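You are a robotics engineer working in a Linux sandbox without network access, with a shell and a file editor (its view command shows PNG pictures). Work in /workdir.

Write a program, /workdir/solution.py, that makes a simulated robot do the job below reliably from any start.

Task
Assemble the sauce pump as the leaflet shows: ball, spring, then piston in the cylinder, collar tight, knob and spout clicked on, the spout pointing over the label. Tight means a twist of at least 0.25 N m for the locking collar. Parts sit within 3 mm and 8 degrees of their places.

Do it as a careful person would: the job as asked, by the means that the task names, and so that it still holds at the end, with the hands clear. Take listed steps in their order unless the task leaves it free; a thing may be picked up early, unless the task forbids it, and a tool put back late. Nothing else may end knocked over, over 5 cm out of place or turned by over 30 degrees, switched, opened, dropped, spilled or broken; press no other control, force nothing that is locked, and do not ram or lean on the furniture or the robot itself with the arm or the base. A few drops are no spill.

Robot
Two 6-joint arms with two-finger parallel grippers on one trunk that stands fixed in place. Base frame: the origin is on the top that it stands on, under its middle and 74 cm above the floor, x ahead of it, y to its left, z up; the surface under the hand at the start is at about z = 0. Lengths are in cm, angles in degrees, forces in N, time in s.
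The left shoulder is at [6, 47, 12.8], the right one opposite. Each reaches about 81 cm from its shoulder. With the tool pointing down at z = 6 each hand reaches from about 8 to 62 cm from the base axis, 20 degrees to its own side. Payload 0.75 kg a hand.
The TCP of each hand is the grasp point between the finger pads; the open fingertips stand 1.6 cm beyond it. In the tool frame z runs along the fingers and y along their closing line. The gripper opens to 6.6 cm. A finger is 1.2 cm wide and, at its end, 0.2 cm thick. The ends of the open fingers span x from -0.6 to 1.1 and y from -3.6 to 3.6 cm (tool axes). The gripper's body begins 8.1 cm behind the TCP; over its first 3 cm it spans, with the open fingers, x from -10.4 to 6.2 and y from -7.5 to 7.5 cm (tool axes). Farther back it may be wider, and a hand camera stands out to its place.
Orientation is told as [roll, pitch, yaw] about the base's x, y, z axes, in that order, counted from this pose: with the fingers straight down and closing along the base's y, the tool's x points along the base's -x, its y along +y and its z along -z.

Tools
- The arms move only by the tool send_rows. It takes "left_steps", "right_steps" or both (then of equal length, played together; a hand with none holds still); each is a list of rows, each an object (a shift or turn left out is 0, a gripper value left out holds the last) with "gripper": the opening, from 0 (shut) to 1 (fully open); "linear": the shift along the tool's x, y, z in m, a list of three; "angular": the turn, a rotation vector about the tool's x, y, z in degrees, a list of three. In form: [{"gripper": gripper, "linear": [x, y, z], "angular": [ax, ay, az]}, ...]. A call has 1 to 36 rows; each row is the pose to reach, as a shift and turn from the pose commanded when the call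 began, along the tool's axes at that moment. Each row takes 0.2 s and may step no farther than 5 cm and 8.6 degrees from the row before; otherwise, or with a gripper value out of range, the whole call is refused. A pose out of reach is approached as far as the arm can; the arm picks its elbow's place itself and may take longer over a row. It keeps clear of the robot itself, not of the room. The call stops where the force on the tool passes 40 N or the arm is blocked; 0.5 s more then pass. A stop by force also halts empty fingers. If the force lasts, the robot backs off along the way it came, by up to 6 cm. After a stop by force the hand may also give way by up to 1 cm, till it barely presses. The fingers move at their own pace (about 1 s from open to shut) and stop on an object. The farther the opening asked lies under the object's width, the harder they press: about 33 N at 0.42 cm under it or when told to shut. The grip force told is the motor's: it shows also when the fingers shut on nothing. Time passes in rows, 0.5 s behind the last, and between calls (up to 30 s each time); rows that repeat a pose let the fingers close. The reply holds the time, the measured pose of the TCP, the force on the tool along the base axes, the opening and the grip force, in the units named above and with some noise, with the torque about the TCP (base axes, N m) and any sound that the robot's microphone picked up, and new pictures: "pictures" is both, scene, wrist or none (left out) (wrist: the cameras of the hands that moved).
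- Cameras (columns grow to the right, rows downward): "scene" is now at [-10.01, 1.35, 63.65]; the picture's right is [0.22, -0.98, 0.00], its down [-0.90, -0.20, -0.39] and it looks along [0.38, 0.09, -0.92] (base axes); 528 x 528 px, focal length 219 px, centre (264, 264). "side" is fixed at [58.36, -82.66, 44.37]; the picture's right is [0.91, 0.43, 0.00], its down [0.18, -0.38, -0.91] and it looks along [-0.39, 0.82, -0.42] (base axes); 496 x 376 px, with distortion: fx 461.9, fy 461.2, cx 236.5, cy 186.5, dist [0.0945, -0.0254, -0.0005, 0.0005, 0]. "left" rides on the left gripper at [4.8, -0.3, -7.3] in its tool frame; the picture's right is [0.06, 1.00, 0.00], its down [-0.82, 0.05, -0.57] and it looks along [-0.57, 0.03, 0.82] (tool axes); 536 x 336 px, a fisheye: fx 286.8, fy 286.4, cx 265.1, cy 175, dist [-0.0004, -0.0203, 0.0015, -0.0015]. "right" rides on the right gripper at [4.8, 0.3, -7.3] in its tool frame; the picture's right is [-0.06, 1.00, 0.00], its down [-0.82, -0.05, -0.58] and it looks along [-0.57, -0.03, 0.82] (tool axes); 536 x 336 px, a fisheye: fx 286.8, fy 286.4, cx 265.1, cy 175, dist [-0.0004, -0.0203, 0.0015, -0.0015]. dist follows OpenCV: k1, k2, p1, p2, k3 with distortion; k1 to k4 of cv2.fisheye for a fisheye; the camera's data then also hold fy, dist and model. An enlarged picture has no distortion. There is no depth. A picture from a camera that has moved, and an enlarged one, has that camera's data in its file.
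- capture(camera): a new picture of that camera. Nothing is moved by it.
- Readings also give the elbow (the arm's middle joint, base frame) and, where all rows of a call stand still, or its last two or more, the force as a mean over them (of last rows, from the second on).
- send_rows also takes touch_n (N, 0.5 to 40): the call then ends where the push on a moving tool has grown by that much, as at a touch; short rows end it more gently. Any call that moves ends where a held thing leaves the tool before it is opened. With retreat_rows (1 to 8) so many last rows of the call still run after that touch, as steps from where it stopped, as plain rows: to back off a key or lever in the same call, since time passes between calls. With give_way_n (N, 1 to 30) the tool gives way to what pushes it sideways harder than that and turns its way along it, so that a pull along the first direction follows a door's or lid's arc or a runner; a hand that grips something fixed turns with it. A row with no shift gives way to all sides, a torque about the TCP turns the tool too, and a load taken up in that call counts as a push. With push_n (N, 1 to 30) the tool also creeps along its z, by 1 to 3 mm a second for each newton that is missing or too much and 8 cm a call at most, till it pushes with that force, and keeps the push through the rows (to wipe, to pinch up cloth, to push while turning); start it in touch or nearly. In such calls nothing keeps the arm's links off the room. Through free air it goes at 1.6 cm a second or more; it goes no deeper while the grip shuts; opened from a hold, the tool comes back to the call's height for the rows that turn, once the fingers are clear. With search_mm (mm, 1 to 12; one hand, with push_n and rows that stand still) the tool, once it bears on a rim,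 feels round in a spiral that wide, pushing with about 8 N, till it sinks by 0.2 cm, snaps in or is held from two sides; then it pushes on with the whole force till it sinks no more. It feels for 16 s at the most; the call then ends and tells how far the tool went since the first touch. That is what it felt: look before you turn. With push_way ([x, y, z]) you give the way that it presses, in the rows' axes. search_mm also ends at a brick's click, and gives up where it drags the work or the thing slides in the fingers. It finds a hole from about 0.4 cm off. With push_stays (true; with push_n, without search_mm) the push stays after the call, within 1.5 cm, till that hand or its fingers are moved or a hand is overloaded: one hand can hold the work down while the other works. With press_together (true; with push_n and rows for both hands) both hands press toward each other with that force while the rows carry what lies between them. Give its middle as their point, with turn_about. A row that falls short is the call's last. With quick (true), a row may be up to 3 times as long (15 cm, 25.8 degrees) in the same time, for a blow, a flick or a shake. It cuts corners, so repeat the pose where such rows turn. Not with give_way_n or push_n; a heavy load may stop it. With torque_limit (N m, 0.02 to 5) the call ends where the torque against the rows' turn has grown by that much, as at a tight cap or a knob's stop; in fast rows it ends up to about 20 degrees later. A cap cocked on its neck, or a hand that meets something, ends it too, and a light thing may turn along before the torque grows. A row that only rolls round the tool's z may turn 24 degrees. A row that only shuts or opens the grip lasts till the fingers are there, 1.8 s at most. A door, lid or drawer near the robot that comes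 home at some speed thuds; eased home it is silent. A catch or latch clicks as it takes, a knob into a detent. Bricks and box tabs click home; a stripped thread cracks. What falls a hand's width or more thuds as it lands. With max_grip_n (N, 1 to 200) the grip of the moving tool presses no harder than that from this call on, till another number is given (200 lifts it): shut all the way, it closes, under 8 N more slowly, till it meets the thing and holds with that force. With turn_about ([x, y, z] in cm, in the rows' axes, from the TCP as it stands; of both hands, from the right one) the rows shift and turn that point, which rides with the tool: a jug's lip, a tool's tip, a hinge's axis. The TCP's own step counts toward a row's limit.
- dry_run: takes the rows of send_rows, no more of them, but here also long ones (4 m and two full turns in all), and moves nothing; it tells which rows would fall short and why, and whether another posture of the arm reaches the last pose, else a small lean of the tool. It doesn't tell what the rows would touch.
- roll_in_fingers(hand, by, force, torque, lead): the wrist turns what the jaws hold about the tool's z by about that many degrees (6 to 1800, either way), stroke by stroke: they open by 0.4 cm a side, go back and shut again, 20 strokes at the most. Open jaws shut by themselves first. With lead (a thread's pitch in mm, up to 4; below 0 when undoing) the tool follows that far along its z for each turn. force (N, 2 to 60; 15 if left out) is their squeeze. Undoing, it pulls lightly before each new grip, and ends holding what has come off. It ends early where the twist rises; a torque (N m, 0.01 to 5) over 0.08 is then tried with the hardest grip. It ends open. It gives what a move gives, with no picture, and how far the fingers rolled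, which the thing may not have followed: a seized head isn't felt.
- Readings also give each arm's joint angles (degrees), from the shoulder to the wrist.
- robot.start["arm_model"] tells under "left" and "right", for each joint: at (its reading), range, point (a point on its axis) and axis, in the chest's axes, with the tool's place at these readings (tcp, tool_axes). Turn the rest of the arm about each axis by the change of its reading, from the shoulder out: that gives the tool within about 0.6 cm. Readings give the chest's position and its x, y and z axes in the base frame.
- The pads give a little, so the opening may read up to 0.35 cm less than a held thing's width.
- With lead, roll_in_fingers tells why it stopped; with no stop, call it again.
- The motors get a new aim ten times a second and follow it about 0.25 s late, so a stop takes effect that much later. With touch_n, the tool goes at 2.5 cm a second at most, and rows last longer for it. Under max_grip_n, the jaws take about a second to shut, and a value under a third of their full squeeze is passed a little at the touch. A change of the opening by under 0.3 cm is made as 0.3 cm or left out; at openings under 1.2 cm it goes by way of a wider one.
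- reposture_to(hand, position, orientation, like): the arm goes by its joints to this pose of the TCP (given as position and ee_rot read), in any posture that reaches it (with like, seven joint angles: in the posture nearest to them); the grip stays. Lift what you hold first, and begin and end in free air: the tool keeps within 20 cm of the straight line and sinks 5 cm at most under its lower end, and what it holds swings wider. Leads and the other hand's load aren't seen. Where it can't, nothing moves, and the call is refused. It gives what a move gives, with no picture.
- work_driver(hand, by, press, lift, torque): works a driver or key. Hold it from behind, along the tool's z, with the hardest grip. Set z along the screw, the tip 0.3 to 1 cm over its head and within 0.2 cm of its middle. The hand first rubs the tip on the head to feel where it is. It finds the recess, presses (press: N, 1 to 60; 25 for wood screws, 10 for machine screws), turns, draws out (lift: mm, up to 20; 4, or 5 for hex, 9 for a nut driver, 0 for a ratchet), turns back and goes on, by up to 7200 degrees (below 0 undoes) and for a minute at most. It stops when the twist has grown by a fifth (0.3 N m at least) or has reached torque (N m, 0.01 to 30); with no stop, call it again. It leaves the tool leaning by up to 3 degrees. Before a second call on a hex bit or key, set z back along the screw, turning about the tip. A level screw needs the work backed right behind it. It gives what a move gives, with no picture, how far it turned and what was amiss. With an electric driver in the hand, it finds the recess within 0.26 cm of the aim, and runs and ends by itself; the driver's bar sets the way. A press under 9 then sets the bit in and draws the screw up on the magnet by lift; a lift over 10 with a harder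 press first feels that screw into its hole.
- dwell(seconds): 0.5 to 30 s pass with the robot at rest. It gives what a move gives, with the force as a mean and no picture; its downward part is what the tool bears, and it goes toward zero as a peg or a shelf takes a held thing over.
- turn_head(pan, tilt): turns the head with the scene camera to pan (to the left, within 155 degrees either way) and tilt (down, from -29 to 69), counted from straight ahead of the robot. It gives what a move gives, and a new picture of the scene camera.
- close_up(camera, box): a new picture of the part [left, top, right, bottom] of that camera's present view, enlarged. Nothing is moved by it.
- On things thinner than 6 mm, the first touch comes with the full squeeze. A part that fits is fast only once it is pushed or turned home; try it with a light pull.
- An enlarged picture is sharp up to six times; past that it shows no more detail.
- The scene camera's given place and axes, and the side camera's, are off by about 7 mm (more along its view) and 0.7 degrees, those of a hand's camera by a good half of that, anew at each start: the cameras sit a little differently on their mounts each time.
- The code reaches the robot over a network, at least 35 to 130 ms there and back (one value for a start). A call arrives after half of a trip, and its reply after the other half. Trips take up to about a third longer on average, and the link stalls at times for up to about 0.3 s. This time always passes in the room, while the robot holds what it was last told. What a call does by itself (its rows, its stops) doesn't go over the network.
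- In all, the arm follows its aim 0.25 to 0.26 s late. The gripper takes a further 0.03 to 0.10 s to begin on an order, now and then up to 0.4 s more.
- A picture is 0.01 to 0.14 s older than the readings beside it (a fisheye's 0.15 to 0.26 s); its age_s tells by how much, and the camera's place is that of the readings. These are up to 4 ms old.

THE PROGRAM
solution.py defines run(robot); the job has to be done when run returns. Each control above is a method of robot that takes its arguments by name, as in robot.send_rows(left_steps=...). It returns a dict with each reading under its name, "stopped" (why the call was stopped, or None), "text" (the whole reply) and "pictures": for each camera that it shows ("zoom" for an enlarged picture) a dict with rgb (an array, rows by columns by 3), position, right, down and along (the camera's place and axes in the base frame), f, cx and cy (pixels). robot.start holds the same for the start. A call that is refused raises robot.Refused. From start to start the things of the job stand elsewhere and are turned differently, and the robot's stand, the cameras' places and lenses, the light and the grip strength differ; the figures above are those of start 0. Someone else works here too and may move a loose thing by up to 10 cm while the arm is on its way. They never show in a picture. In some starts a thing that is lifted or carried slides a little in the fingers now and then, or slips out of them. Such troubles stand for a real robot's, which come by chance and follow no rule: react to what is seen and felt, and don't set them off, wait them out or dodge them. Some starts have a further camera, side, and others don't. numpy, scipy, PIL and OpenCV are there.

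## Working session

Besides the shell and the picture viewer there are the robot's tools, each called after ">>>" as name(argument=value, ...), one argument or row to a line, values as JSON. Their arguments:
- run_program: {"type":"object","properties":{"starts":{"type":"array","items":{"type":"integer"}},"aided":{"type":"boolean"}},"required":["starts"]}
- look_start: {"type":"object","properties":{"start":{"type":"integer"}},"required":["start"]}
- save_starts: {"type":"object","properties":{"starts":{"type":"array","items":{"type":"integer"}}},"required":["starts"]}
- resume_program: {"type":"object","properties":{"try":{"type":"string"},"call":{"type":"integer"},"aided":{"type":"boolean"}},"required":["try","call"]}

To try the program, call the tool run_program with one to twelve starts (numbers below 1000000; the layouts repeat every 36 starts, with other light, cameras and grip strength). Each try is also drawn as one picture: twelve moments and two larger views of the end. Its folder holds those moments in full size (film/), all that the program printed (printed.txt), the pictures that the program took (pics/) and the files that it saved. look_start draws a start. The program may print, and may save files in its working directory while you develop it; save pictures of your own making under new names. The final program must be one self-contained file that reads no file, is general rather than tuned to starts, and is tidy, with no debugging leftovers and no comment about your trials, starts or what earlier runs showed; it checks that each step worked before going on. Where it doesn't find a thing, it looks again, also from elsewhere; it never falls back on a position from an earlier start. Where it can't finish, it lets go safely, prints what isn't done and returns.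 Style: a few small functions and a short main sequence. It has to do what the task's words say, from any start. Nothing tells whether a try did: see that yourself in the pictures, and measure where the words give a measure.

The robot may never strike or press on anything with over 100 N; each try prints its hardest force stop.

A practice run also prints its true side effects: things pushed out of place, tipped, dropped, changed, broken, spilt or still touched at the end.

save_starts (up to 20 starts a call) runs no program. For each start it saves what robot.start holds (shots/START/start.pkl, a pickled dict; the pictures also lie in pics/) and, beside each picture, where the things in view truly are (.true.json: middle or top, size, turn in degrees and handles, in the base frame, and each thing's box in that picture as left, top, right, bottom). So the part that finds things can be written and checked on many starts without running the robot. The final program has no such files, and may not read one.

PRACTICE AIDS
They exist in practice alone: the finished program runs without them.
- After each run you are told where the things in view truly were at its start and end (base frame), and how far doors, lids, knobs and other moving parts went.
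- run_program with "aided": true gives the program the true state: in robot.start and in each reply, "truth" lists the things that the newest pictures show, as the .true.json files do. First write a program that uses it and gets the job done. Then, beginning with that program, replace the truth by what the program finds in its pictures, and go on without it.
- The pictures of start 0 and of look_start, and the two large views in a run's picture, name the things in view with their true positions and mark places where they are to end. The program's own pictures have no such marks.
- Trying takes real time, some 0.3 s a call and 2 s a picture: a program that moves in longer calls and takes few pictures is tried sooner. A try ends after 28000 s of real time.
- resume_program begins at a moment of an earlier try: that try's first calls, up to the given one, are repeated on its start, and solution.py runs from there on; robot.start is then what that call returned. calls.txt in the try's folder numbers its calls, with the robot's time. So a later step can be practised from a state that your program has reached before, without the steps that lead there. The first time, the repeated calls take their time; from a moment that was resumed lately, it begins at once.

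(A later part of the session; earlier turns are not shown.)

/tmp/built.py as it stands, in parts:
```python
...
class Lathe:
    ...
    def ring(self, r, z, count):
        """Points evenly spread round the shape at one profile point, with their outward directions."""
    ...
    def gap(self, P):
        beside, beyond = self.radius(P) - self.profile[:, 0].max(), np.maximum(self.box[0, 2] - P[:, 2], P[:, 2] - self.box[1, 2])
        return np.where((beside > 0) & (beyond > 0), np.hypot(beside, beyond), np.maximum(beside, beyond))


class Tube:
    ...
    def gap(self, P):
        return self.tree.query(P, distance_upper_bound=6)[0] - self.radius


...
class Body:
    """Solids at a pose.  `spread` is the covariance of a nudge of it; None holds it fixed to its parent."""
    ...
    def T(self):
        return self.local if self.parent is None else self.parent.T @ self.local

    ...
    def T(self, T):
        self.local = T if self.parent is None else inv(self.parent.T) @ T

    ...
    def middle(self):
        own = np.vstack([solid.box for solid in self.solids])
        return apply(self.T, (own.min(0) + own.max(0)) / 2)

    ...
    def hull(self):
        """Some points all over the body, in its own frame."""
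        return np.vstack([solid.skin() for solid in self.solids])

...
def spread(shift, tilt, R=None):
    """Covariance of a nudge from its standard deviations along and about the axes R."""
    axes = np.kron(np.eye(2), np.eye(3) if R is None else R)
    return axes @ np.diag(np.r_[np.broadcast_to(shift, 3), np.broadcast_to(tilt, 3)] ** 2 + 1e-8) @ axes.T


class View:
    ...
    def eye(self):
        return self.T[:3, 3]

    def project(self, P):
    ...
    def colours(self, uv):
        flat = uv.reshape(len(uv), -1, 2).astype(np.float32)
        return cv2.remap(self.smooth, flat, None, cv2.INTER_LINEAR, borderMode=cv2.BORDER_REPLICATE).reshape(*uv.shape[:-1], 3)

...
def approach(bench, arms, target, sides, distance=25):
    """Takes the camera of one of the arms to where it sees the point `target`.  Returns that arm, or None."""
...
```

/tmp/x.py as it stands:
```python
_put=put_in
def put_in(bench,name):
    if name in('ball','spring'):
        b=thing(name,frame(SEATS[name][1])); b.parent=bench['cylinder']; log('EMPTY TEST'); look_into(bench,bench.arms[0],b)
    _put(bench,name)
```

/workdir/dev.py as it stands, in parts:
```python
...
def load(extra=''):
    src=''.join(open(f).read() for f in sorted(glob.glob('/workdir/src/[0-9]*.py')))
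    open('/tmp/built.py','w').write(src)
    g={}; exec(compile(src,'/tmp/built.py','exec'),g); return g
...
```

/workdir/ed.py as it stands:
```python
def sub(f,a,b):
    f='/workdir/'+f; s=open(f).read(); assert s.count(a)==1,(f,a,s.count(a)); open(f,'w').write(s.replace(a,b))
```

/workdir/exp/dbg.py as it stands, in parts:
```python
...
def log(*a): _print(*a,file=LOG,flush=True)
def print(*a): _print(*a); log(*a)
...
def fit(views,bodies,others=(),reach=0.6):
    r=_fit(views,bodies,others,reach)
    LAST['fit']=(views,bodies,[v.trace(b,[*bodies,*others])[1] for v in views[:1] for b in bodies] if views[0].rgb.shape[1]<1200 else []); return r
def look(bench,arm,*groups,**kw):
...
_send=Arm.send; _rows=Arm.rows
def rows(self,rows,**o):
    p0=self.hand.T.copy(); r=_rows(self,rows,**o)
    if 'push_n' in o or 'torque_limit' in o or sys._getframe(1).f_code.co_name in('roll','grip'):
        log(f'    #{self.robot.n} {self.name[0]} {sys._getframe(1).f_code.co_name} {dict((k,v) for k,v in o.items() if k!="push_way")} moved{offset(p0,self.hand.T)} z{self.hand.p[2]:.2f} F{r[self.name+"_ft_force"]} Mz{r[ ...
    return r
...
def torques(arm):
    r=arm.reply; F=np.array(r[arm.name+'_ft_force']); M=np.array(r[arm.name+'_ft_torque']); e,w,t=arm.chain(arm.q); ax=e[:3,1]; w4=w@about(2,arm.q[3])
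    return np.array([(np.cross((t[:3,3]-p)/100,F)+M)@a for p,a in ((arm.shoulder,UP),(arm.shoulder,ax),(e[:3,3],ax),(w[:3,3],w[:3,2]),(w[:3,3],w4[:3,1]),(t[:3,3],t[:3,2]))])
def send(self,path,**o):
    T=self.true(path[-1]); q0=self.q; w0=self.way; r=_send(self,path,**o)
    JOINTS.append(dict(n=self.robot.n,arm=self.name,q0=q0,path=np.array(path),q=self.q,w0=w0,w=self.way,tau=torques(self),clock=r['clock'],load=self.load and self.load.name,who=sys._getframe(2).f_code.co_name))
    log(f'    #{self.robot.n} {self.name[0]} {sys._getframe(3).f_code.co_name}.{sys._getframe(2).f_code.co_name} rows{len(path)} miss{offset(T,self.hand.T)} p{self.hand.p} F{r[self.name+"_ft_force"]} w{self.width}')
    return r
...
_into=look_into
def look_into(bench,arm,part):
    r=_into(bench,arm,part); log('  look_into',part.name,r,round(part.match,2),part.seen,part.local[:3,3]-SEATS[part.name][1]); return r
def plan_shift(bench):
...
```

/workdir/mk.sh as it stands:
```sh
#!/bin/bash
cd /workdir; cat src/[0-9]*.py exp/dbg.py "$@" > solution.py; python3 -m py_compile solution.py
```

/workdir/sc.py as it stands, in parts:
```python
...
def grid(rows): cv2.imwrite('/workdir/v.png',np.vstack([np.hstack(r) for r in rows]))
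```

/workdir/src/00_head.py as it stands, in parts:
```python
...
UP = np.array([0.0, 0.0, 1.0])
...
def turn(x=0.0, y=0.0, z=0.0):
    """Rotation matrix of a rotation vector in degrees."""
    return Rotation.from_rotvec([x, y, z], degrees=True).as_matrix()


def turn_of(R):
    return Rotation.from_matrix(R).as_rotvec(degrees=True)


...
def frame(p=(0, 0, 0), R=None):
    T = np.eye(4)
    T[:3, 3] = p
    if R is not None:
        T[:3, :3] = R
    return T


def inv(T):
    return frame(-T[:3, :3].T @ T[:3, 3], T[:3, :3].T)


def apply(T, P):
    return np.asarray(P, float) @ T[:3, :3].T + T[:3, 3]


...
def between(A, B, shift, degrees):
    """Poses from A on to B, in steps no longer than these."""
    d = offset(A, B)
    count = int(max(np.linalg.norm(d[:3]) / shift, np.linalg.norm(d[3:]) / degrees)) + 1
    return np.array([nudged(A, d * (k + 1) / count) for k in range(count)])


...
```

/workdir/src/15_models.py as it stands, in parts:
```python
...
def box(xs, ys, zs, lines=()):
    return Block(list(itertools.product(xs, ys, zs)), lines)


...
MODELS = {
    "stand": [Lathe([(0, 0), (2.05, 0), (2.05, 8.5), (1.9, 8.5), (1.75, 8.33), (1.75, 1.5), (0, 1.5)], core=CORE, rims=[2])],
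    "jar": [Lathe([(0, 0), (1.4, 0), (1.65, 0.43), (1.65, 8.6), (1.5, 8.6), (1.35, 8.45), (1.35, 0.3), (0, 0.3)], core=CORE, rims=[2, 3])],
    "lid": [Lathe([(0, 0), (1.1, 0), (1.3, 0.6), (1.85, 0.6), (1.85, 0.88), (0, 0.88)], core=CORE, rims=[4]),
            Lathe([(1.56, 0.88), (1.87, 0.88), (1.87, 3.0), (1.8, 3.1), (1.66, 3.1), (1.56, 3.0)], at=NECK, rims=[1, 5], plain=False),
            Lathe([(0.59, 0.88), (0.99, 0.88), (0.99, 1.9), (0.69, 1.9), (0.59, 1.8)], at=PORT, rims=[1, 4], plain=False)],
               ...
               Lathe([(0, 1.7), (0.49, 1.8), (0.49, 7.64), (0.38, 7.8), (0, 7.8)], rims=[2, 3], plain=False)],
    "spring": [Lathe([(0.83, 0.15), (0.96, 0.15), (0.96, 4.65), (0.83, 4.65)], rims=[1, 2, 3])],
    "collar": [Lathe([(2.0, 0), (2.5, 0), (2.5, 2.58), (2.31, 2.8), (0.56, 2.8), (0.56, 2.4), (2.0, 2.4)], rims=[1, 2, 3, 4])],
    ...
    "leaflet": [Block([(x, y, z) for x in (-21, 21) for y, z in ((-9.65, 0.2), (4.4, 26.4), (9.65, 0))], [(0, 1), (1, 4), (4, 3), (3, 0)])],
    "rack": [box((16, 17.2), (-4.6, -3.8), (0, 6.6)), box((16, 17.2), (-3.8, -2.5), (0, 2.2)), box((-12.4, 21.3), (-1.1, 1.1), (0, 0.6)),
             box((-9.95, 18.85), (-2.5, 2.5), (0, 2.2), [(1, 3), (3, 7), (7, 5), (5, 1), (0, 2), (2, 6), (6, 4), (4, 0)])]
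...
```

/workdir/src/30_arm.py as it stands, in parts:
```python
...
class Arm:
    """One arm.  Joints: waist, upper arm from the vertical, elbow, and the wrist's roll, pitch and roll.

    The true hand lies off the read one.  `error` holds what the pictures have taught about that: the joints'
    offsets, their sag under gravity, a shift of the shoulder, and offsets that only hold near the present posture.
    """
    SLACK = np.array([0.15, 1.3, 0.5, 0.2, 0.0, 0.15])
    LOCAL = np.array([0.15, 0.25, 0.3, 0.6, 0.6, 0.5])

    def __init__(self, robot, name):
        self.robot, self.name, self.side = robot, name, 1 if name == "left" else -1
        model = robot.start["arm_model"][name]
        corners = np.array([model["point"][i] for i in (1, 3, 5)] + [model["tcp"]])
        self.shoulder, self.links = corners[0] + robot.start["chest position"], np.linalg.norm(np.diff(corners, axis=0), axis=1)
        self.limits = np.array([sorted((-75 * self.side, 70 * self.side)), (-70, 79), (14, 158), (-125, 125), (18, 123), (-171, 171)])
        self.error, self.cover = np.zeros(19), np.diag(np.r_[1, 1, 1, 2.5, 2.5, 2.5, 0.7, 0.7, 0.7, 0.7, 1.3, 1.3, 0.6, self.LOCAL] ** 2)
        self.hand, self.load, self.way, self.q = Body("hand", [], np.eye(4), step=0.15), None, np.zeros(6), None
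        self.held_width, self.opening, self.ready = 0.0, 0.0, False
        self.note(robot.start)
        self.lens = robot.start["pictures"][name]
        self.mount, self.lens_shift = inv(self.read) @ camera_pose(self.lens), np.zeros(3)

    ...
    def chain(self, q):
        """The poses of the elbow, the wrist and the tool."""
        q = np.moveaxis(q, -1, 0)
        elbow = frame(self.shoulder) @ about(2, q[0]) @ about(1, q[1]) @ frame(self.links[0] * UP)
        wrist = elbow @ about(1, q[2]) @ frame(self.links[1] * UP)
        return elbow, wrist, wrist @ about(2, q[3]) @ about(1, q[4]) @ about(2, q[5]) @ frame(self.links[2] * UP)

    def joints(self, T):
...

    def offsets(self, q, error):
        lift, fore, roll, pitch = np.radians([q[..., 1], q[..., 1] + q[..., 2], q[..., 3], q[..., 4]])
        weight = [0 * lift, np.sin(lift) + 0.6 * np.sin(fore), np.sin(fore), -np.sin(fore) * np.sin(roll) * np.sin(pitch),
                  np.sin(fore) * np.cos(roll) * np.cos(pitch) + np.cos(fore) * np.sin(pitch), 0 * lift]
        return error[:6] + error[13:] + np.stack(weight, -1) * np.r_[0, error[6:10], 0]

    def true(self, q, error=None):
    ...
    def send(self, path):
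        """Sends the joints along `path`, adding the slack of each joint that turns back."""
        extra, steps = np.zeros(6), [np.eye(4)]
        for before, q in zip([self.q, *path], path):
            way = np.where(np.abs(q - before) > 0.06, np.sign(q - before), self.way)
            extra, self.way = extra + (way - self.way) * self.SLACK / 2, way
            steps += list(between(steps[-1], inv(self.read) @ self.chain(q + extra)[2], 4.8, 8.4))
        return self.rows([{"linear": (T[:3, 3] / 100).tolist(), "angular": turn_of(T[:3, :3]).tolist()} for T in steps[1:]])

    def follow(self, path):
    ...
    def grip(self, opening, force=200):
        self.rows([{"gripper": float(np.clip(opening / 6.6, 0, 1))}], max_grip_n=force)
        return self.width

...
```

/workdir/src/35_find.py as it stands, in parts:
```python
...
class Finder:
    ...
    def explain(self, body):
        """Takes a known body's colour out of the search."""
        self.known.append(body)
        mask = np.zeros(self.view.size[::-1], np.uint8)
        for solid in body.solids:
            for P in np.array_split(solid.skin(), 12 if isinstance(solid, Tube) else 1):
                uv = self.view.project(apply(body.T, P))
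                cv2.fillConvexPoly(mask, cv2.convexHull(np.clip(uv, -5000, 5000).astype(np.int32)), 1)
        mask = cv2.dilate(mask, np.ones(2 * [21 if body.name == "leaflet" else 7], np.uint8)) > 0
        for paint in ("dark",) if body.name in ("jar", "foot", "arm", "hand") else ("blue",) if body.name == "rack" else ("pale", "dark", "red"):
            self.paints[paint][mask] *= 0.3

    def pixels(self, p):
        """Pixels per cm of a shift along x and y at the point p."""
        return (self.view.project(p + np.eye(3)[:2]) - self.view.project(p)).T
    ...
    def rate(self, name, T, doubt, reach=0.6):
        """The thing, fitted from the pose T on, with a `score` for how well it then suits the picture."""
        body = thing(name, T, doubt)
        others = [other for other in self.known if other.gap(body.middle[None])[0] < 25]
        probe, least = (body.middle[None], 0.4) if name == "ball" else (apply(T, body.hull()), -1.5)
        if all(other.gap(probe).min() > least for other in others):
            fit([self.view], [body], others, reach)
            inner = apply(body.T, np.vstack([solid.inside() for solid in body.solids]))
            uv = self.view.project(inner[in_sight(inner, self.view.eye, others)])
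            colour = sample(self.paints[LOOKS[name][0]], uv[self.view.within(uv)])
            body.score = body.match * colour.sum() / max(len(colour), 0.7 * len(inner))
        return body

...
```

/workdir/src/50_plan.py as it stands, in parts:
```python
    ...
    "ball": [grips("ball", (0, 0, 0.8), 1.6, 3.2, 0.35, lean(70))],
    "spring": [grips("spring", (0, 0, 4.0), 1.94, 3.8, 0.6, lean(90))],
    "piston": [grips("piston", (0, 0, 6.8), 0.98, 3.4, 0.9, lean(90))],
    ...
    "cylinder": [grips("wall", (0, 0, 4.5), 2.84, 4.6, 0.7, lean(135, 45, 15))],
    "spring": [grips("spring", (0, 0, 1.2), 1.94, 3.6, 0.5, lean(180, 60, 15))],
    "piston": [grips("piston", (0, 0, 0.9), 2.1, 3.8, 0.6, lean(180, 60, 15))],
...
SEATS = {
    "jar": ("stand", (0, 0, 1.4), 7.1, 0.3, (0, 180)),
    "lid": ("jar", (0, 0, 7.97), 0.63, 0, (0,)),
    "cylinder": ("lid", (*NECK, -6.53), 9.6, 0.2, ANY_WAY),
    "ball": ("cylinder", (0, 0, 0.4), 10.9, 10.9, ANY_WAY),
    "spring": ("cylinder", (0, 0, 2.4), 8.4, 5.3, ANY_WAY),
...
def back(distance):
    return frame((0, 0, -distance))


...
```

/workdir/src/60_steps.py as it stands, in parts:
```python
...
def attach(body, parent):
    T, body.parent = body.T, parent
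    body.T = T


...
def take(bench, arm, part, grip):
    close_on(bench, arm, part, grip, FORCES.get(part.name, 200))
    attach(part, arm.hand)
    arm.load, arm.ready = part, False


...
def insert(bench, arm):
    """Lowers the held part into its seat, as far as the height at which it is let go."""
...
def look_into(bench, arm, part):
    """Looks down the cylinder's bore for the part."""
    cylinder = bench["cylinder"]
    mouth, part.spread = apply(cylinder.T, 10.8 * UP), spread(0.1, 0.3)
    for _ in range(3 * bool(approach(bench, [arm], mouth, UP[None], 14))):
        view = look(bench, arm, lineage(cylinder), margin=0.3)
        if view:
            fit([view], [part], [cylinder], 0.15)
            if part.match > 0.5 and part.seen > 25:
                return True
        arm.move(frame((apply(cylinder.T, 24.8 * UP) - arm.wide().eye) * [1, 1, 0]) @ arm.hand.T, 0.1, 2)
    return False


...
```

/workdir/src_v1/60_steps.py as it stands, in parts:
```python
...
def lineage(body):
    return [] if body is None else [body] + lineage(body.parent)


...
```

View /workdir/v.png

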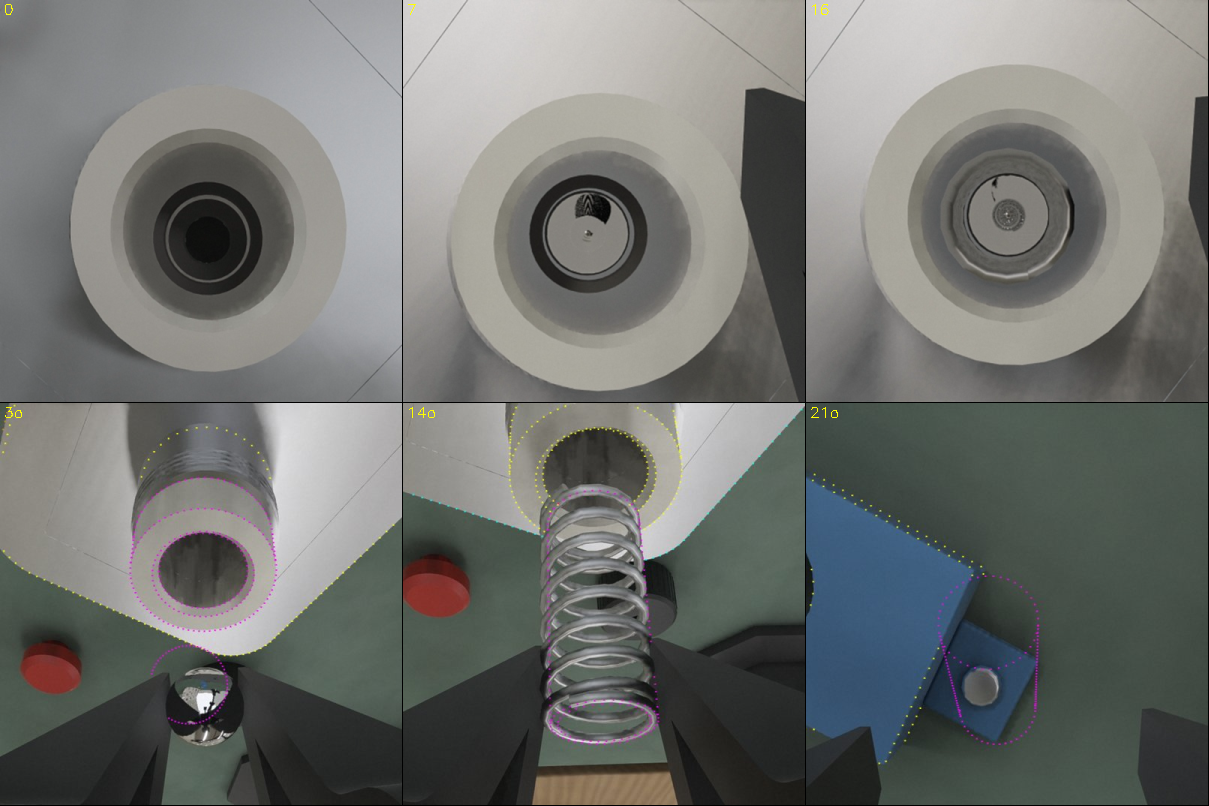

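```bash
cd /workdir; awk '/pick ball/{f=1} f{print} /look3 /{exit}' runs/032_start6/log.txt | cut -c1-200;  awk '/pick spring right seat/{f=1} f{print} /look15 /{exit}' runs/032_start6/log.txt | cut -c1-170
```

```text
  pick ball right seat cost 6.1 w1.6 lean 0 [ 52.  23. 101.   0.  55.  -9.]
    #10 r grip {'max_grip_n': 200} moved[-0.27 -0.01 -0.06  0.08  0.21 -0.2 ] z25.55 F[3.7, -2.5, -0.3] Mz0.0 w3.25
    #11 l park.travel rows14 miss[ 0.1  -0.32 -0.47 -0.15  0.64 -0.18] p[35.62 28.21 22.15] F[11.9, -5.7, 1.5] w5.78
    #12 l park.travel rows14 miss[-0.03  0.2   0.07 -0.83 -0.22 -0.17] p[35.6  45.75 24.81] F[11.1, -0.7, 3.6] w5.78
    #13 l park.travel rows13 miss[-0.07  0.08  0.16 -0.25 -0.2  -0.04] p[28.49 57.7  25.95] F[9.6, 3.6, 4.4] w5.78
    #14 r travel.travel rows14 miss[-0.05 -0.06 -0.06 -0.61  0.29 -0.1 ] p[ 35.44 -45.19  20.52] F[-0.2, -1.0, 3.7] w3.25
    #15 r travel.travel rows14 miss[-0.03 -0.1  -0.2  -0.28  0.63 -0.03] p[ 34.98 -28.78  14.51] F[-2.5, -2.7, 3.4] w3.25
    #16 r travel.travel rows10 miss[ 0.06 -0.02 -0.01 -0.25 -0.19  0.19] p[ 28.46 -17.62  10.06] F[-1.5, -2.5, 2.9] w3.25
 look1 #17 close_on r ok hand[ 0.06  0.06 -0.01  0.03 -0.21  0.03] ball:0.78/68[-0.11  0.37  0.02]t0/0 rack:0.99/52
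    #18 r close_on.move rows3 miss[ 0.02  0.15  0.19  0.4  -0.35  0.11] p[ 28.48 -17.31   7.05] F[0.7, 1.2, 5.7] w3.25
    #19 r close_on.move rows1 miss[-0.08  0.03 -0.18 -0.25  0.11  0.01] p[ 28.37 -17.43   6.69] F[-3.0, -3.8, 2.0] w3.25
 look2 #20 close_on r ok hand[-0.    0.04 -0.07 -0.04  0.11  0.01] ball:0.79/68[-0.06  0.27  0.02]t0/0 rack:0.97/8
    #21 r close_on.move rows1 miss[ 0.02 -0.04  0.22  0.15 -0.01  0.14] p[ 28.54 -17.6    5.89] F[0.0, 3.0, 4.5] w3.25
    #22 r close_on.move rows1 miss[ 0.04 -0.05  0.01  0.12 -0.09  0.05] p[ 28.56 -17.61   4.87] F[1.6, 1.6, 5.5] w3.25
    #23 r close_on.move rows1 miss[ 0.04  0.   -0.04  0.12 -0.08 -0.04] p[ 28.57 -17.55   4.33] F[1.3, 1.1, 5.5] w3.25
    #24 r close_on.move rows1 miss[ 0.03 -0.   -0.06 -0.    0.1  -0.03] p[ 28.56 -17.56   4.01] F[2.1, 0.9, 5.5] w3.25
    #25 r grip {'max_grip_n': 15} moved[-0.18  0.07 -0.08 -0.17  0.09  0.1 ] z3.93 F[-0.3, 0.9, 8.1] Mz-0.02 w1.46
    #26 r lift.move rows2 miss[-0.02 -0.13 -0.65 -0.76  0.49  0.04] p[ 28.37 -17.62   6.28] F[-1.3, 1.1, -7.9] w1.46
    #27 r travel.travel rows14 miss[ 0.16 -0.26  0.61  0.32 -0.74 -0.54] p[29.5  -3.63 15.54] F[-7.2, -14.7, -4.6] w1.46
    #28 r travel.travel rows14 miss[-0.03  0.07  0.   -0.24 -0.06 -0.01] p[25.11  7.52 24.99] F[-7.2, -19.3, -8.7] w1.46
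    #29 r travel.travel rows7 miss[0.09 0.13 0.07 0.01 0.02 0.26] p[23.85 11.36 18.6 ] F[-6.6, -15.9, -4.8] w1.46
 look3 #30 insert r FAIL hand[ 0.02  0.09 -0.03 -0.    0.   -0.  ] cylinder:0.72/222[-0.07  0.16  0.05]t0/0 lid:0.73/92[-0.08  0.2   0.03]t0/0 ball:0.34/55[ 0.02  0.38 -0.  ]t25/25
  pick spring right seat cost 6.3 w1.94 lean 30 [  58.    0.  135.   22.   69. -150.]
    #99 r grip {'max_grip_n': 200} moved[-0.24  0.   -0.02 -0.01  0.22 -0.1 ] z25.72 F[4.5, -0.6, -1.1] Mz-0.01 w3.76
    #100 l park.travel rows14 miss[ 0.21 -0.12 -0.28 -1.2   0.59 -0.07] p[35.59 28.68 22.27] F[10.8, -5.8, 2.0] w5.78
    #101 l park.travel rows14 miss[ 0.09  0.11  0.09 -0.96 -0.14 -0.17] p[35.56 45.76 24.82] F[9.7, -0.3, 4.2] w5.78
    #102 l park.travel rows13 miss[-0.11  0.18  0.12 -0.57 -0.28 -0.21] p[28.35 57.81 25.97] F[9.3, 3.1, 3.4] w5.78
    #103 r travel.travel rows14 miss[ 0.03 -0.07  0.04 -0.57 -0.15 -0.44] p[ 28.95 -48.66  21.67] F[0.2, -1.1, 5.5] w3.76
    #104 r travel.travel rows14 miss[ 0.07  0.05  0.01  0.14  0.2  -0.05] p[ 26.78 -40.38  17.84] F[1.5, -1.4, 5.9] w3.76
    #105 r travel.travel rows14 miss[ 0.03 -0.01  0.02 -0.37 -0.28  0.22] p[ 21.45 -34.15  14.41] F[0.4, -1.1, 5.6] w3.76
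    #106 r travel.travel rows14 miss[-0.    0.    0.11  0.23 -0.18 -0.28] p[ 14.21 -30.83  11.48] F[1.6, -0.5, 6.4] w3.76
    #107 r travel.travel rows7 miss[ 0.03  0.01 -0.04 -0.12  0.06  0.22] p[ 10.37 -30.47   9.98] F[2.0, 0.3, 5.2] w3.76
 look11 #108 close_on r ok hand[ 0.08  0.03 -0.11 -0.2  -0.38  0.02] spring:0.62/155[-0.11  0.26 -0.14]t0/0
    #109 r close_on.move rows3 miss[ 0.02 -0.06  0.12  0.28 -0.08  0.28] p[  8.77 -31.04   7.37] F[1.9, 0.3, 6.3] w3.76
 look12 #110 close_on r ok hand[-0.05  0.11 -0.04  0.03 -0.19  0.01] spring:0.59/155[-0.11  0.28 -0.15]t0/0
    #111 r close_on.move rows1 miss[-0.01 -0.09 -0.01  0.11  0.19 -0.02] p[  8.16 -31.21   6.19] F[1.6, -0.1, 5.5] w3.76
    #112 r close_on.move rows1 miss[ 0.09 -0.04  0.13 -0.08  0.04  0.25] p[  7.88 -31.27   5.64] F[2.3, 0.5, 6.0] w3.76
    #113 r close_on.move rows1 miss[-0.02  0.   -0.07  0.12 -0.19  0.02] p[  7.52 -31.29   5.01] F[2.6, 0.3, 6.0] w3.76
    #114 r close_on.move rows1 miss[-0.03  0.01 -0.06 -0.2   0.03 -0.02] p[  7.37 -31.32   4.76] F[2.7, 0.1, 5.9] w3.76
    #115 r grip {'max_grip_n': 10} moved[-0.1  -0.02 -0.04  0.11  0.25 -0.2 ] z4.72 F[2.9, 0.8, 4.4] Mz0.13 w1.98
    #116 r lift.move rows3 miss[-0.01 -0.08 -0.12  0.07 -0.2  -0.16] p[  7.27 -31.42   7.6 ] F[1.5, 1.4, -9.1] w1.98
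    #117 r travel.travel rows14 miss[-0.1  -0.12 -0.01 -0.46  0.59  0.16] p[ 14.21 -18.8   12.6 ] F[-4.3, -9.0, -3.1] w1.98
    #118 r travel.travel rows14 miss[ 0.02 -0.03 -0.1  -0.35 -0.15 -0.04] p[19.44 -6.75 18.88] F[-4.5, -10.6, -3.8] w1.98
    #119 r travel.travel rows14 miss[ 0.03 -0.03 -0.1  -0.48  0.17  0.15] p[22.49  3.5  26.17] F[-5.8, -14.7, -7.1] w1.98
    #120 r travel.travel rows10 miss[ 0.1   0.17  0.36  0.7  -0.16 -0.08] p[24.06  9.81 21.34] F[-2.9, -9.9, -1.1] w1.98
 look13 #121 insert r ok hand[ 0.04  0.17  0.04  0.12  0.14 -0.11] cylinder:0.68/179[-0.02  0.31  0.01]t0/0 lid:0.89/85[-0.03  0.39  0.01]t0/0 stand:0.83/8[-0.04  0.36 -0
    #122 r insert.move rows1 miss[-0.03 -0.26 -0.31 -0.73  0.   -0.14] p[24.03 11.02 20.85] F[-6.3, -19.1, -5.4] w1.98
    #123 r insert.move rows1 miss[-0.13  0.2   0.04  0.23  0.29  0.18] p[23.94 11.48 21.2 ] F[-8.8, -20.5, -7.4] w1.98
    #124 r insert.move rows1 miss[-0.07  0.09 -0.2  -0.35  0.14  0.24] p[24.   11.37 20.24] F[6.9, 16.6, 5.4] w1.98
    #125 r insert.lower rows1 miss[ 0.04  0.13 -0.48 -0.44  0.04 -0.09] p[24.1  11.41 19.41] F[9.1, 21.2, 5.2] w1.98
 look14 #126 insert r ok hand[ 0.07  0.03 -0.15 -0.23  0.06  0.03] spring:0.49/151[-0.17  0.55  0.19]t0/1 cylinder:0.72/148[-0.03  0.33  0.  ]t0/0 lid:0.97/44[-0.03  0.45
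    #127 r insert.move rows1 miss[-0.08 -0.09 -0.39 -0.38  0.    0.  ] p[24.03 11.02 18.68] F[8.5, 21.9, 3.6] w1.98
    #128 r insert.move rows1 miss[ 0.03 -0.    0.06  0.3   0.25  0.12] p[24.14 11.11 19.12] F[-1.2, -2.0, -8.0] w1.98
    #129 r insert.lower rows1 miss[ 0.14 -0.02  0.08  0.15 -0.19 -0.25] p[24.25 11.09 18.85] F[5.3, 12.3, 5.2] w1.98
    #130 r insert.lower rows1 miss[ 0.04 -0.03  0.11 -0.04 -0.29 -0.  ] p[24.15 11.08 18.62] F[4.3, 9.8, 4.2] w1.98
    #131 r insert.lower rows1 miss[-0.04 -0.    0.35  0.03 -0.03 -0.04] p[24.07 11.11 18.61] F[4.4, 8.4, 4.8] w1.98
    #132 r insert.lower rows1 miss[-0.06  0.07  0.11  0.23  0.07 -0.27] p[24.05 11.18 18.37] F[4.0, 7.8, 5.7] w1.98
    #133 r insert.lower rows1 miss[-0.11  0.    0.    0.05 -0.11  0.33] p[24.   11.11 18.03] F[2.4, 6.5, 4.0] w1.98
    #134 r insert.lower rows1 miss[-0.06 -0.02 -0.01  0.22  0.24  0.07] p[24.05 11.1  17.66] F[2.3, 7.7, 4.8] w1.98
    #135 r insert.lower rows1 miss[ 0.01  0.03  0.23  0.   -0.   -0.1 ] p[24.06 11.13 17.54] F[1.5, 2.5, 2.5] w1.98
    #136 r insert.lower rows1 miss[ 0.02 -0.01  0.07  0.01 -0.08  0.05] p[24.08 11.12 17.27] F[2.7, 6.4, 4.6] w1.98
    #137 r insert.lower rows1 miss[ 0.01 -0.02 -0.01  0.01 -0.08  0.06] p[24.08 11.1  16.91] F[1.2, 6.2, 4.3] w1.98
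    #138 r insert.lower rows1 miss[-0.04 -0.03  0.01  0.    0.    0.01] p[24.04 11.07 16.57] F[2.2, 6.4, 5.7] w1.98
    #139 r insert.lower rows1 miss[-0.    0.   -0.02  0.    0.    0.01] p[24.04 11.07 16.2 ] F[1.2, 7.1, 4.9] w1.98
    #140 r insert.lower rows1 miss[-0.    0.01  0.13  0.1   0.01  0.11] p[24.04 11.08 15.98] F[1.1, 5.9, 4.9] w1.98
    #141 r insert.lower rows1 miss[-0.   -0.02  0.04  0.11 -0.07 -0.04] p[24.03 11.07 15.67] F[0.9, 6.0, 4.4] w1.98
    #142 r insert.lower rows1 miss[ 0.05  0.07  0.21  0.31 -0.04  0.05] p[24.08 11.14 15.58] F[2.2, 7.8, 9.4] w1.98
    #143 r insert.lower rows1 miss[0.01 0.05 0.2  0.2  0.03 0.01] p[24.09 11.19 15.57] F[2.4, 10.1, 9.9] w1.98
    #144 r insert.lower rows1 miss[-0.01  0.08  0.21  0.3   0.04 -0.09] p[24.08 11.27 15.57] F[5.8, 10.3, 13.9] w1.98
    #145 r grip {'max_grip_n': 200} moved[-0.08  0.06  0.05  0.09  0.09  0.06] z15.62 F[-1.5, -2.5, -2.2] Mz-0.12 w3.76
    #146 r let_go.move rows4 miss[ 0.14 -0.01 -1.45 -1.12  0.11 -0.07] p[24.43  8.52 18.3 ] F[7.9, 18.3, 1.9] w3.76
    #147 r travel.travel rows14 miss[ 0.17 -0.37  0.9   0.62 -0.51  0.09] p[24.32  9.62 19.55] F[-6.7, -14.1, -3.5] w3.76
    #148 r travel.travel rows14 miss[-0.09  0.11  0.02 -0.05  0.02 -0.18] p[23.68 11.24 18.86] F[-6.7, -20.6, -6.3] w3.76
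    #149 r travel.travel rows1 miss[-0.14  0.06  0.05 -0.04  0.04  0.09] p[23.61 11.26 18.89] F[-8.8, -19.2, -5.6] w3.76
 look15 #150 look_into r ok hand[-0.2   0.06  0.01 -0.12  0.66 -0.17] cylinder:0.68/173[-0.24 -0.01  0.  ]t1/0
```

```bash
cd /workdir; cat > /tmp/j.py <<'E'
import pickle,numpy as np,sys,glob
sys.path.insert(0,'/workdir'); from sc import *
np.set_printoptions(precision=2,suppress=True,linewidth=220)
S=np.array([0.15, 1.3, 0.5, 0.2, 0.0, 0.15])
rows=[[],[],[]]
J=[j for f in ('031','032') for j in pickle.load(open(f'runs/{f}_start6/joints.pkl','rb'))]
for k in range(5):
    X=[];Y=[];G=[];X0=[];Y0=[]
    prev={}
    for b in J:
        P=np.vstack([b['q0'],b['path']])[:,k]; d=np.diff(P); s=np.sign(d[-1]); i=len(d)
        while i>0 and np.sign(d[i-1])==s: i-=1
        leg=abs(P[-1]-P[i]); a=prev.get(b['arm']); prev[b['arm']]=(s,leg+(a[1] if a and a[0]==s and i==0 else 0))
        if a is None or a[1]<1.5 or leg<0.3: continue
        lag=s*(P[-1]+(b['w'][k]-b['w0'][k])*S[k]/2-b['q'][k]); lift,fore=np.radians([b['q'][1],b['q'][1]+b['q'][2]])
        g=[0,np.sin(lift)+0.6*np.sin(fore),np.sin(fore),0,0][k]+(b['q'][1]/60 if k in(0,3,4) else 0)
        if a[0]!=s: X.append(min(leg,8));Y.append(lag);G.append(g)
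        else: X0.append(s*min(leg,8));Y0.append(lag)
    rows[0].append(sc(X,Y,f'leg,S {k}',G)); rows[1].append(sc(G,Y,'g,S',X)); rows[2].append(sc(X0,Y0,'same way'))
grid(rows)
E
python3 /tmp/j.py
```

```text
(no output)
```

View /workdir/v.png

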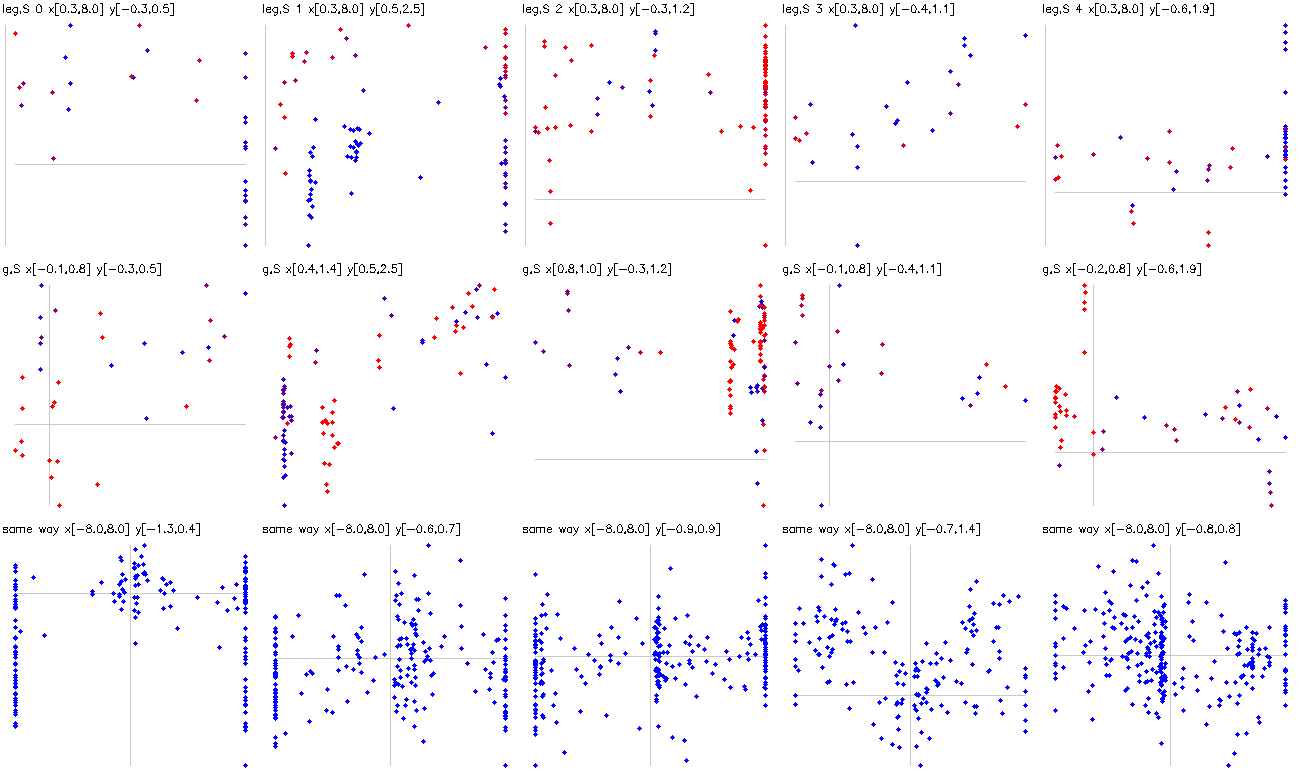

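```bash
cd /workdir; cat > bl.py <<'E'
import pickle,numpy as np,sys,glob
from scipy.optimize import minimize
np.set_printoptions(precision=2,suppress=True,linewidth=220)
S=np.array([0.15, 1.3, 0.5, 0.2, 0.0, 0.15])
R=[pickle.load(open(f,'rb')) for f in sys.argv[1:]]
def cmds(b):
    if 'cmd' in b: return b['cmd']-b['q0']
    way=b['w0'];ex=np.zeros(6);out=[]
    for be,q in zip([b['q0'],*b['path']],b['path']):
        w=np.where(abs(q-be)>0.06,np.sign(q-be),way); ex=ex+(w-way)*S/2; way=w; out.append(q+ex-b['q0'])
    return np.array(out)
for J in R:
    for b in J: b['c']=cmds(b)
def sim(k,a,c,rho,full=False):
    E=[]
    for J in R:
        lag={'left':0,'right':0}; last={}
        for b in J:
            lift,fore=np.radians([b['q'][1],b['q'][1]+b['q'][2]]); g=np.sin(lift)+0.6*np.sin(fore); h=max(a+c*g,0)/2
            l=lag[b['arm']]
            if b['arm'] in last: l=l-rho*(b['q0'][k]-last[b['arm']])
            l=np.clip(l,-h,h); x=0
            for u in b['c'][:,k]: x=np.clip(x,u+l-h,u+l+h)
            dq=b['q'][k]-b['q0'][k]
            if len(b['path'])<=4: E.append(dq-x)
            lag[b['arm']]=np.clip(l+b['c'][-1,k]-x-rho*(dq-x),-h,h); last[b['arm']]=b['q'][k]
    return np.array(E) if full else np.mean(np.sqrt(np.square(E)+0.01))
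for k in range(6):
    old=np.array([b['q'][k]-b['path'][-1][k] for J in R for b in J if len(b['path'])<=4])
    r=min((minimize(lambda p:sim(k,*p),x0,method='Nelder-Mead',options=dict(maxfev=150,xatol=0.02,fatol=1e-4)) for x0 in ([0.5,0.5,0.5],[0.3,0.01,0.2])),key=lambda r:r.fun)
    print(k,r.x,'rms',np.std(sim(k,*r.x,True)).round(3),'rho0',np.std(sim(k,*r.x[:2],0,True)).round(3),'rho.5',np.std(sim(k,*r.x[:2],0.5,True)).round(3),'old',np.std(old).round(3),len(old))
E
python3 bl.py runs/03[12]_start6/joints.pkl
```

```text
0 [ 0.39 -0.06  0.17] rms 0.111 rho0 0.112 rho.5 0.124 old 0.128 241
1 [0.75 1.44 0.43] rms 0.182 rho0 0.22 rho.5 0.182 old 0.302 241
2 [ 0.86 -0.01  0.56] rms 0.273 rho0 0.318 rho.5 0.273 old 0.305 241
3 [0.28 0.01 0.21] rms 0.16 rho0 0.162 rho.5 0.163 old 0.164 241
4 [ 0.58 -0.    0.67] rms 0.291 rho0 0.334 rho.5 0.297 old 0.362 241
5 [ 0.54 -0.16  0.38] rms 0.217 rho0 0.229 rho.5 0.216 old 0.229 241
```

```bash
cd /workdir; cat > /tmp/e.py <<'E'
import sys; sys.path.insert(0,'/workdir')
from ed import sub
sub('src/35_find.py','''        probe, least = (body.middle[None], 0.4) if name == "ball" else (apply(T, body.hull()), -1.5)
        if all(other.gap(probe).min() > least for other in others):''','''        if all(other.gap(apply(T, body.hull())).min() > -1.5 for other in others):''')
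sub('src/35_find.py','''            self.paints[paint][mask] *= 0.3
''','''            self.paints[paint][mask] *= 0.3
        if body.name == "rack":
            self.explain(Body("screws", MODELS["screws"], body.T))
''')
sub('src/15_models.py','''    "rack": [box''','''    "screws": [box((x - 0.6, x + 0.6), (-0.6, 0.6), (0.6, 1)) for x in (-11.2, 20.1)],
    "rack": [box''')
sub('src/15_models.py','''(0.83, 0.15), (0.96, 0.15), (0.96, 4.65), (0.83, 4.65)''','''(0.82, 0.15), (0.99, 0.15), (0.99, 4.65), (0.82, 4.65)''')
sub('src/50_plan.py','''(0, 0, 4.0), 1.94''','''(0, 0, 4.0), 2.0''')
sub('src/50_plan.py','''(0, 0, 1.2), 1.94''','''(0, 0, 1.2), 2.0''')
sub('src/30_arm.py','''    SLACK = np.array([0.15, 1.3, 0.5, 0.2, 0.0, 0.15])
''','''    SLACK = np.array([0.3, 0.65, 0.75, 0.25, 0.45, 0.3])
''')
sub('src/30_arm.py','''self.load, self.way, self.q =''','''self.load, self.lag, self.q =''')
sub('src/30_arm.py','''    def offsets(self, q, error):
        lift, fore, roll, pitch = np.radians([q[..., 1], q[..., 1] + q[..., 2], q[..., 3], q[..., 4]])
        weight = [0 * lift, np.sin(lift) + 0.6 * np.sin(fore), np.sin(fore), -np.sin(fore) * np.sin(roll) * np.sin(pitch),
                  np.sin(fore) * np.cos(roll) * np.cos(pitch) + np.cos(fore) * np.sin(pitch), 0 * lift]
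        return error[:6] + error[13:] + np.stack(weight, -1) * np.r_[0, error[6:10], 0]
''','''    @staticmethod
    def weights(q):
        """How hard gravity pulls at each joint, in units of its own."""
        lift, fore, roll, pitch = np.radians([q[..., 1], q[..., 1] + q[..., 2], q[..., 3], q[..., 4]])
        return np.stack([0 * lift, np.sin(lift) + 0.6 * np.sin(fore), np.sin(fore), -np.sin(fore) * np.sin(roll) * np.sin(pitch),
                         np.sin(fore) * np.cos(roll) * np.cos(pitch) + np.cos(fore) * np.sin(pitch), 0 * lift], -1)

    def offsets(self, q, error):
        return error[:6] + error[13:] + self.weights(q) * np.r_[0, error[6:10], 0]
''')
sub('src/30_arm.py','''        """Sends the joints along `path`, adding the slack of each joint that turns back."""
        extra, steps = np.zeros(6), [np.eye(4)]
        for before, q in zip([self.q, *path], path):
            way = np.where(np.abs(q - before) > 0.06, np.sign(q - before), self.way)
            extra, self.way = extra + (way - self.way) * self.SLACK / 2, way
            steps += list(between(steps[-1], inv(self.read) @ self.chain(q + extra)[2], 4.8, 8.4))
        return self.rows([{"linear": (T[:3, 3] / 100).tolist(), "angular": turn_of(T[:3, :3]).tolist()} for T in steps[1:]])
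''','''        """Sends the joints along `path`.  Friction holds each of them till its command leads it by half its slack."""
        lag, steps = self.lag, [np.eye(4)]
        for before, q in zip([self.q, *path], path):
            half = (self.SLACK + np.abs(self.weights(q)) * [0, 1.3, 0, 0, 0, 0]) / 2
            lag = np.where(np.abs(q - before) > 0.08, np.sign(q - before) * half, lag)
            steps += list(between(steps[-1], inv(self.read) @ self.chain(q + lag - self.lag)[2], 4.8, 8.4))
        reply = self.rows([{"linear": (T[:3, 3] / 100).tolist(), "angular": turn_of(T[:3, :3]).tolist()} for T in steps[1:]])
        self.lag = np.clip(lag + 0.55 * (path[-1] - self.q), -half, half)
        return reply
''')
sub('src/60_steps.py','''    attach(part, arm.hand)
''','''    attach(part, arm.hand)
    part.local[1, 3] -= apply(part.local, grip[0][:3, 3])[1]
''')
sub('src/60_steps.py','''    """Looks down the cylinder's bore for the part."""
    cylinder = bench["cylinder"]
    mouth, part.spread = apply(cylinder.T, 10.8 * UP), spread(0.1, 0.3)
    for _ in range(3 * bool(approach(bench, [arm], mouth, UP[None], 14))):
        view = look(bench, arm, lineage(cylinder), margin=0.3)
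        if view:
            fit([view], [part], [cylinder], 0.15)
            if part.match > 0.5 and part.seen > 25:
                return True
''','''    """Looks down the cylinder's bore.  Its bottom is black, but for the ball in the middle and the spring round it."""
    cylinder = bench["cylinder"]
    rings = [apply(cylinder.T, MODELS["cylinder"][0].ring(r, z, 36)[0]) for r, z in ((0.3, 1.9) if part.name == "ball" else (1, 2.4), (1.11, 8.5))]
    for _ in range(3 * bool(approach(bench, [arm], apply(cylinder.T, 10.8 * UP), UP[None], 14))):
        view = look(bench, arm, lineage(cylinder), margin=0.3)
        if view and np.hypot(*apply(inv(cylinder.T), view.eye)[:2]) < 0.6:
            bottom, wall = (np.median(view.colours(view.project(P)).mean(1)) for P in rings)
            if bottom > 0.7 * wall:
                return True
''')
sub('src/60_steps.py','''    rings = [apply(cylinder.T, MODELS["cylinder"][0].ring(r, z, 36)[0]) for r, z in ((0.3, 1.9) if part.name == "ball" else (1, 2.4), (1.11, 8.5))]''','''    rings = [MODELS["cylinder"][0].ring(r, z, 36)[0] for r, z in ((0.3, 1.9) if part.name == "ball" else (1, 2.4), (1.11, 8.5))]''')
sub('src/60_steps.py','''view.project(P)).mean(1)) for P in rings)''','''view.project(apply(cylinder.T, P))).mean(1)) for P in rings)''')
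sub('exp/dbg.py','''q0=self.q; w0=self.way; r=_send(self,path,**o)''','''q0=self.q; read=self.read; r=_send(self,path,**o)''')
sub('exp/dbg.py','''w0=w0,w=self.way,tau=torques(self),''','''cmd=np.array([self.joints(read@frame(np.array(x['linear'])*100,turn(*x['angular']))) for x in LAST['rows']]),''')
sub('exp/dbg.py','''    p0=self.hand.T.copy(); r=_rows''','''    p0=self.hand.T.copy(); LAST['rows']=rows; r=_rows''')
sub('exp/dbg.py','''    r=_into(bench,arm,part); log('  look_into',part.name,r,round(part.match,2),part.seen,part.local[:3,3]-SEATS[part.name][1]); return r''','''    r=_into(bench,arm,part); v=LAST['fit'][0][0]; c=bench['cylinder']
    log('  look_into',part.name,r,apply(inv(c.T),v.eye),[round(float(np.median(v.colours(v.project(apply(c.T,MODELS["cylinder"][0].ring(a,z,36)[0]))).mean(1)))) for a,z in((0.3,1.9),(1,2.4),(1.11,8.5))]); return r''')
E
python3 /tmp/e.py; ./rs.sh 031_start6 put_in_cylinder /tmp/x.py
```

```text
(no output)
```

>>> resume_program(
  try="031_start6",
  call=211,
  aided=true,
)

```text
start 6: the program ran to its end; ended at 918 s after 367 calls; force stops 0; side effects: none; picture: runs/033_start6/film.png
truly, at the start (base frame, cm): sauce pump stand middle [23.2, 9.7, 4.3], turned -24.0 degrees; sauce jar middle [40.4, 6.9, 4.3], turned 79.0 degrees; pump lid middle [46.9, 33.5, 1.6], turned -100.0 degrees; pump cylinder middle [39.3, -36.8, 5.4], turned -51.0 degrees; valve ball middle [28.5, -18.0, 2.8], turned -90.0 degrees; pump spring middle [7.2, -31.7, 2.4], turned 41.0 degrees; pump piston middle [39.0, -22.6, 3.9], turned 95.0 degrees; locking collar middle [19.8, 32.0, 1.4], turned -36.0 degrees; plunger knob middle [32.2, 29.8, 1.4], turned -16.0 degrees; pump spout middle [35.2, -27.8, 0.9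], turned -144.0 degrees; leaflet middle [55.7, -25.4, 13.3], turned -95.0 degrees
truly, at the end (base frame, cm): sauce pump stand middle [23.2, 9.7, 4.3], turned -24.0 degrees; sauce jar middle [23.2, 9.8, 5.7], turned -26.0 degrees; pump lid middle [23.2, 9.9, 10.9], turned -27.0 degrees; pump cylinder middle [24.0, 11.5, 8.2], turned 79.0 degrees; valve ball middle [24.0, 11.5, 4.0], turned -149.0 degrees; pump piston middle [24.0, 11.5, 13.9], turned -158.0 degrees; locking collar middle [24.0, 11.5, 12.8], turned -42.0 degrees; plunger knob middle [24.0, 11.5, 18.1], turned -55.0 degrees; pump spout middle [20.3, 4.0, 13.5], turned -26.0 degrees; tined rotor middle [31.0, 95.5, 6.1], turned -90.0 degrees
The pump is assembled.
```

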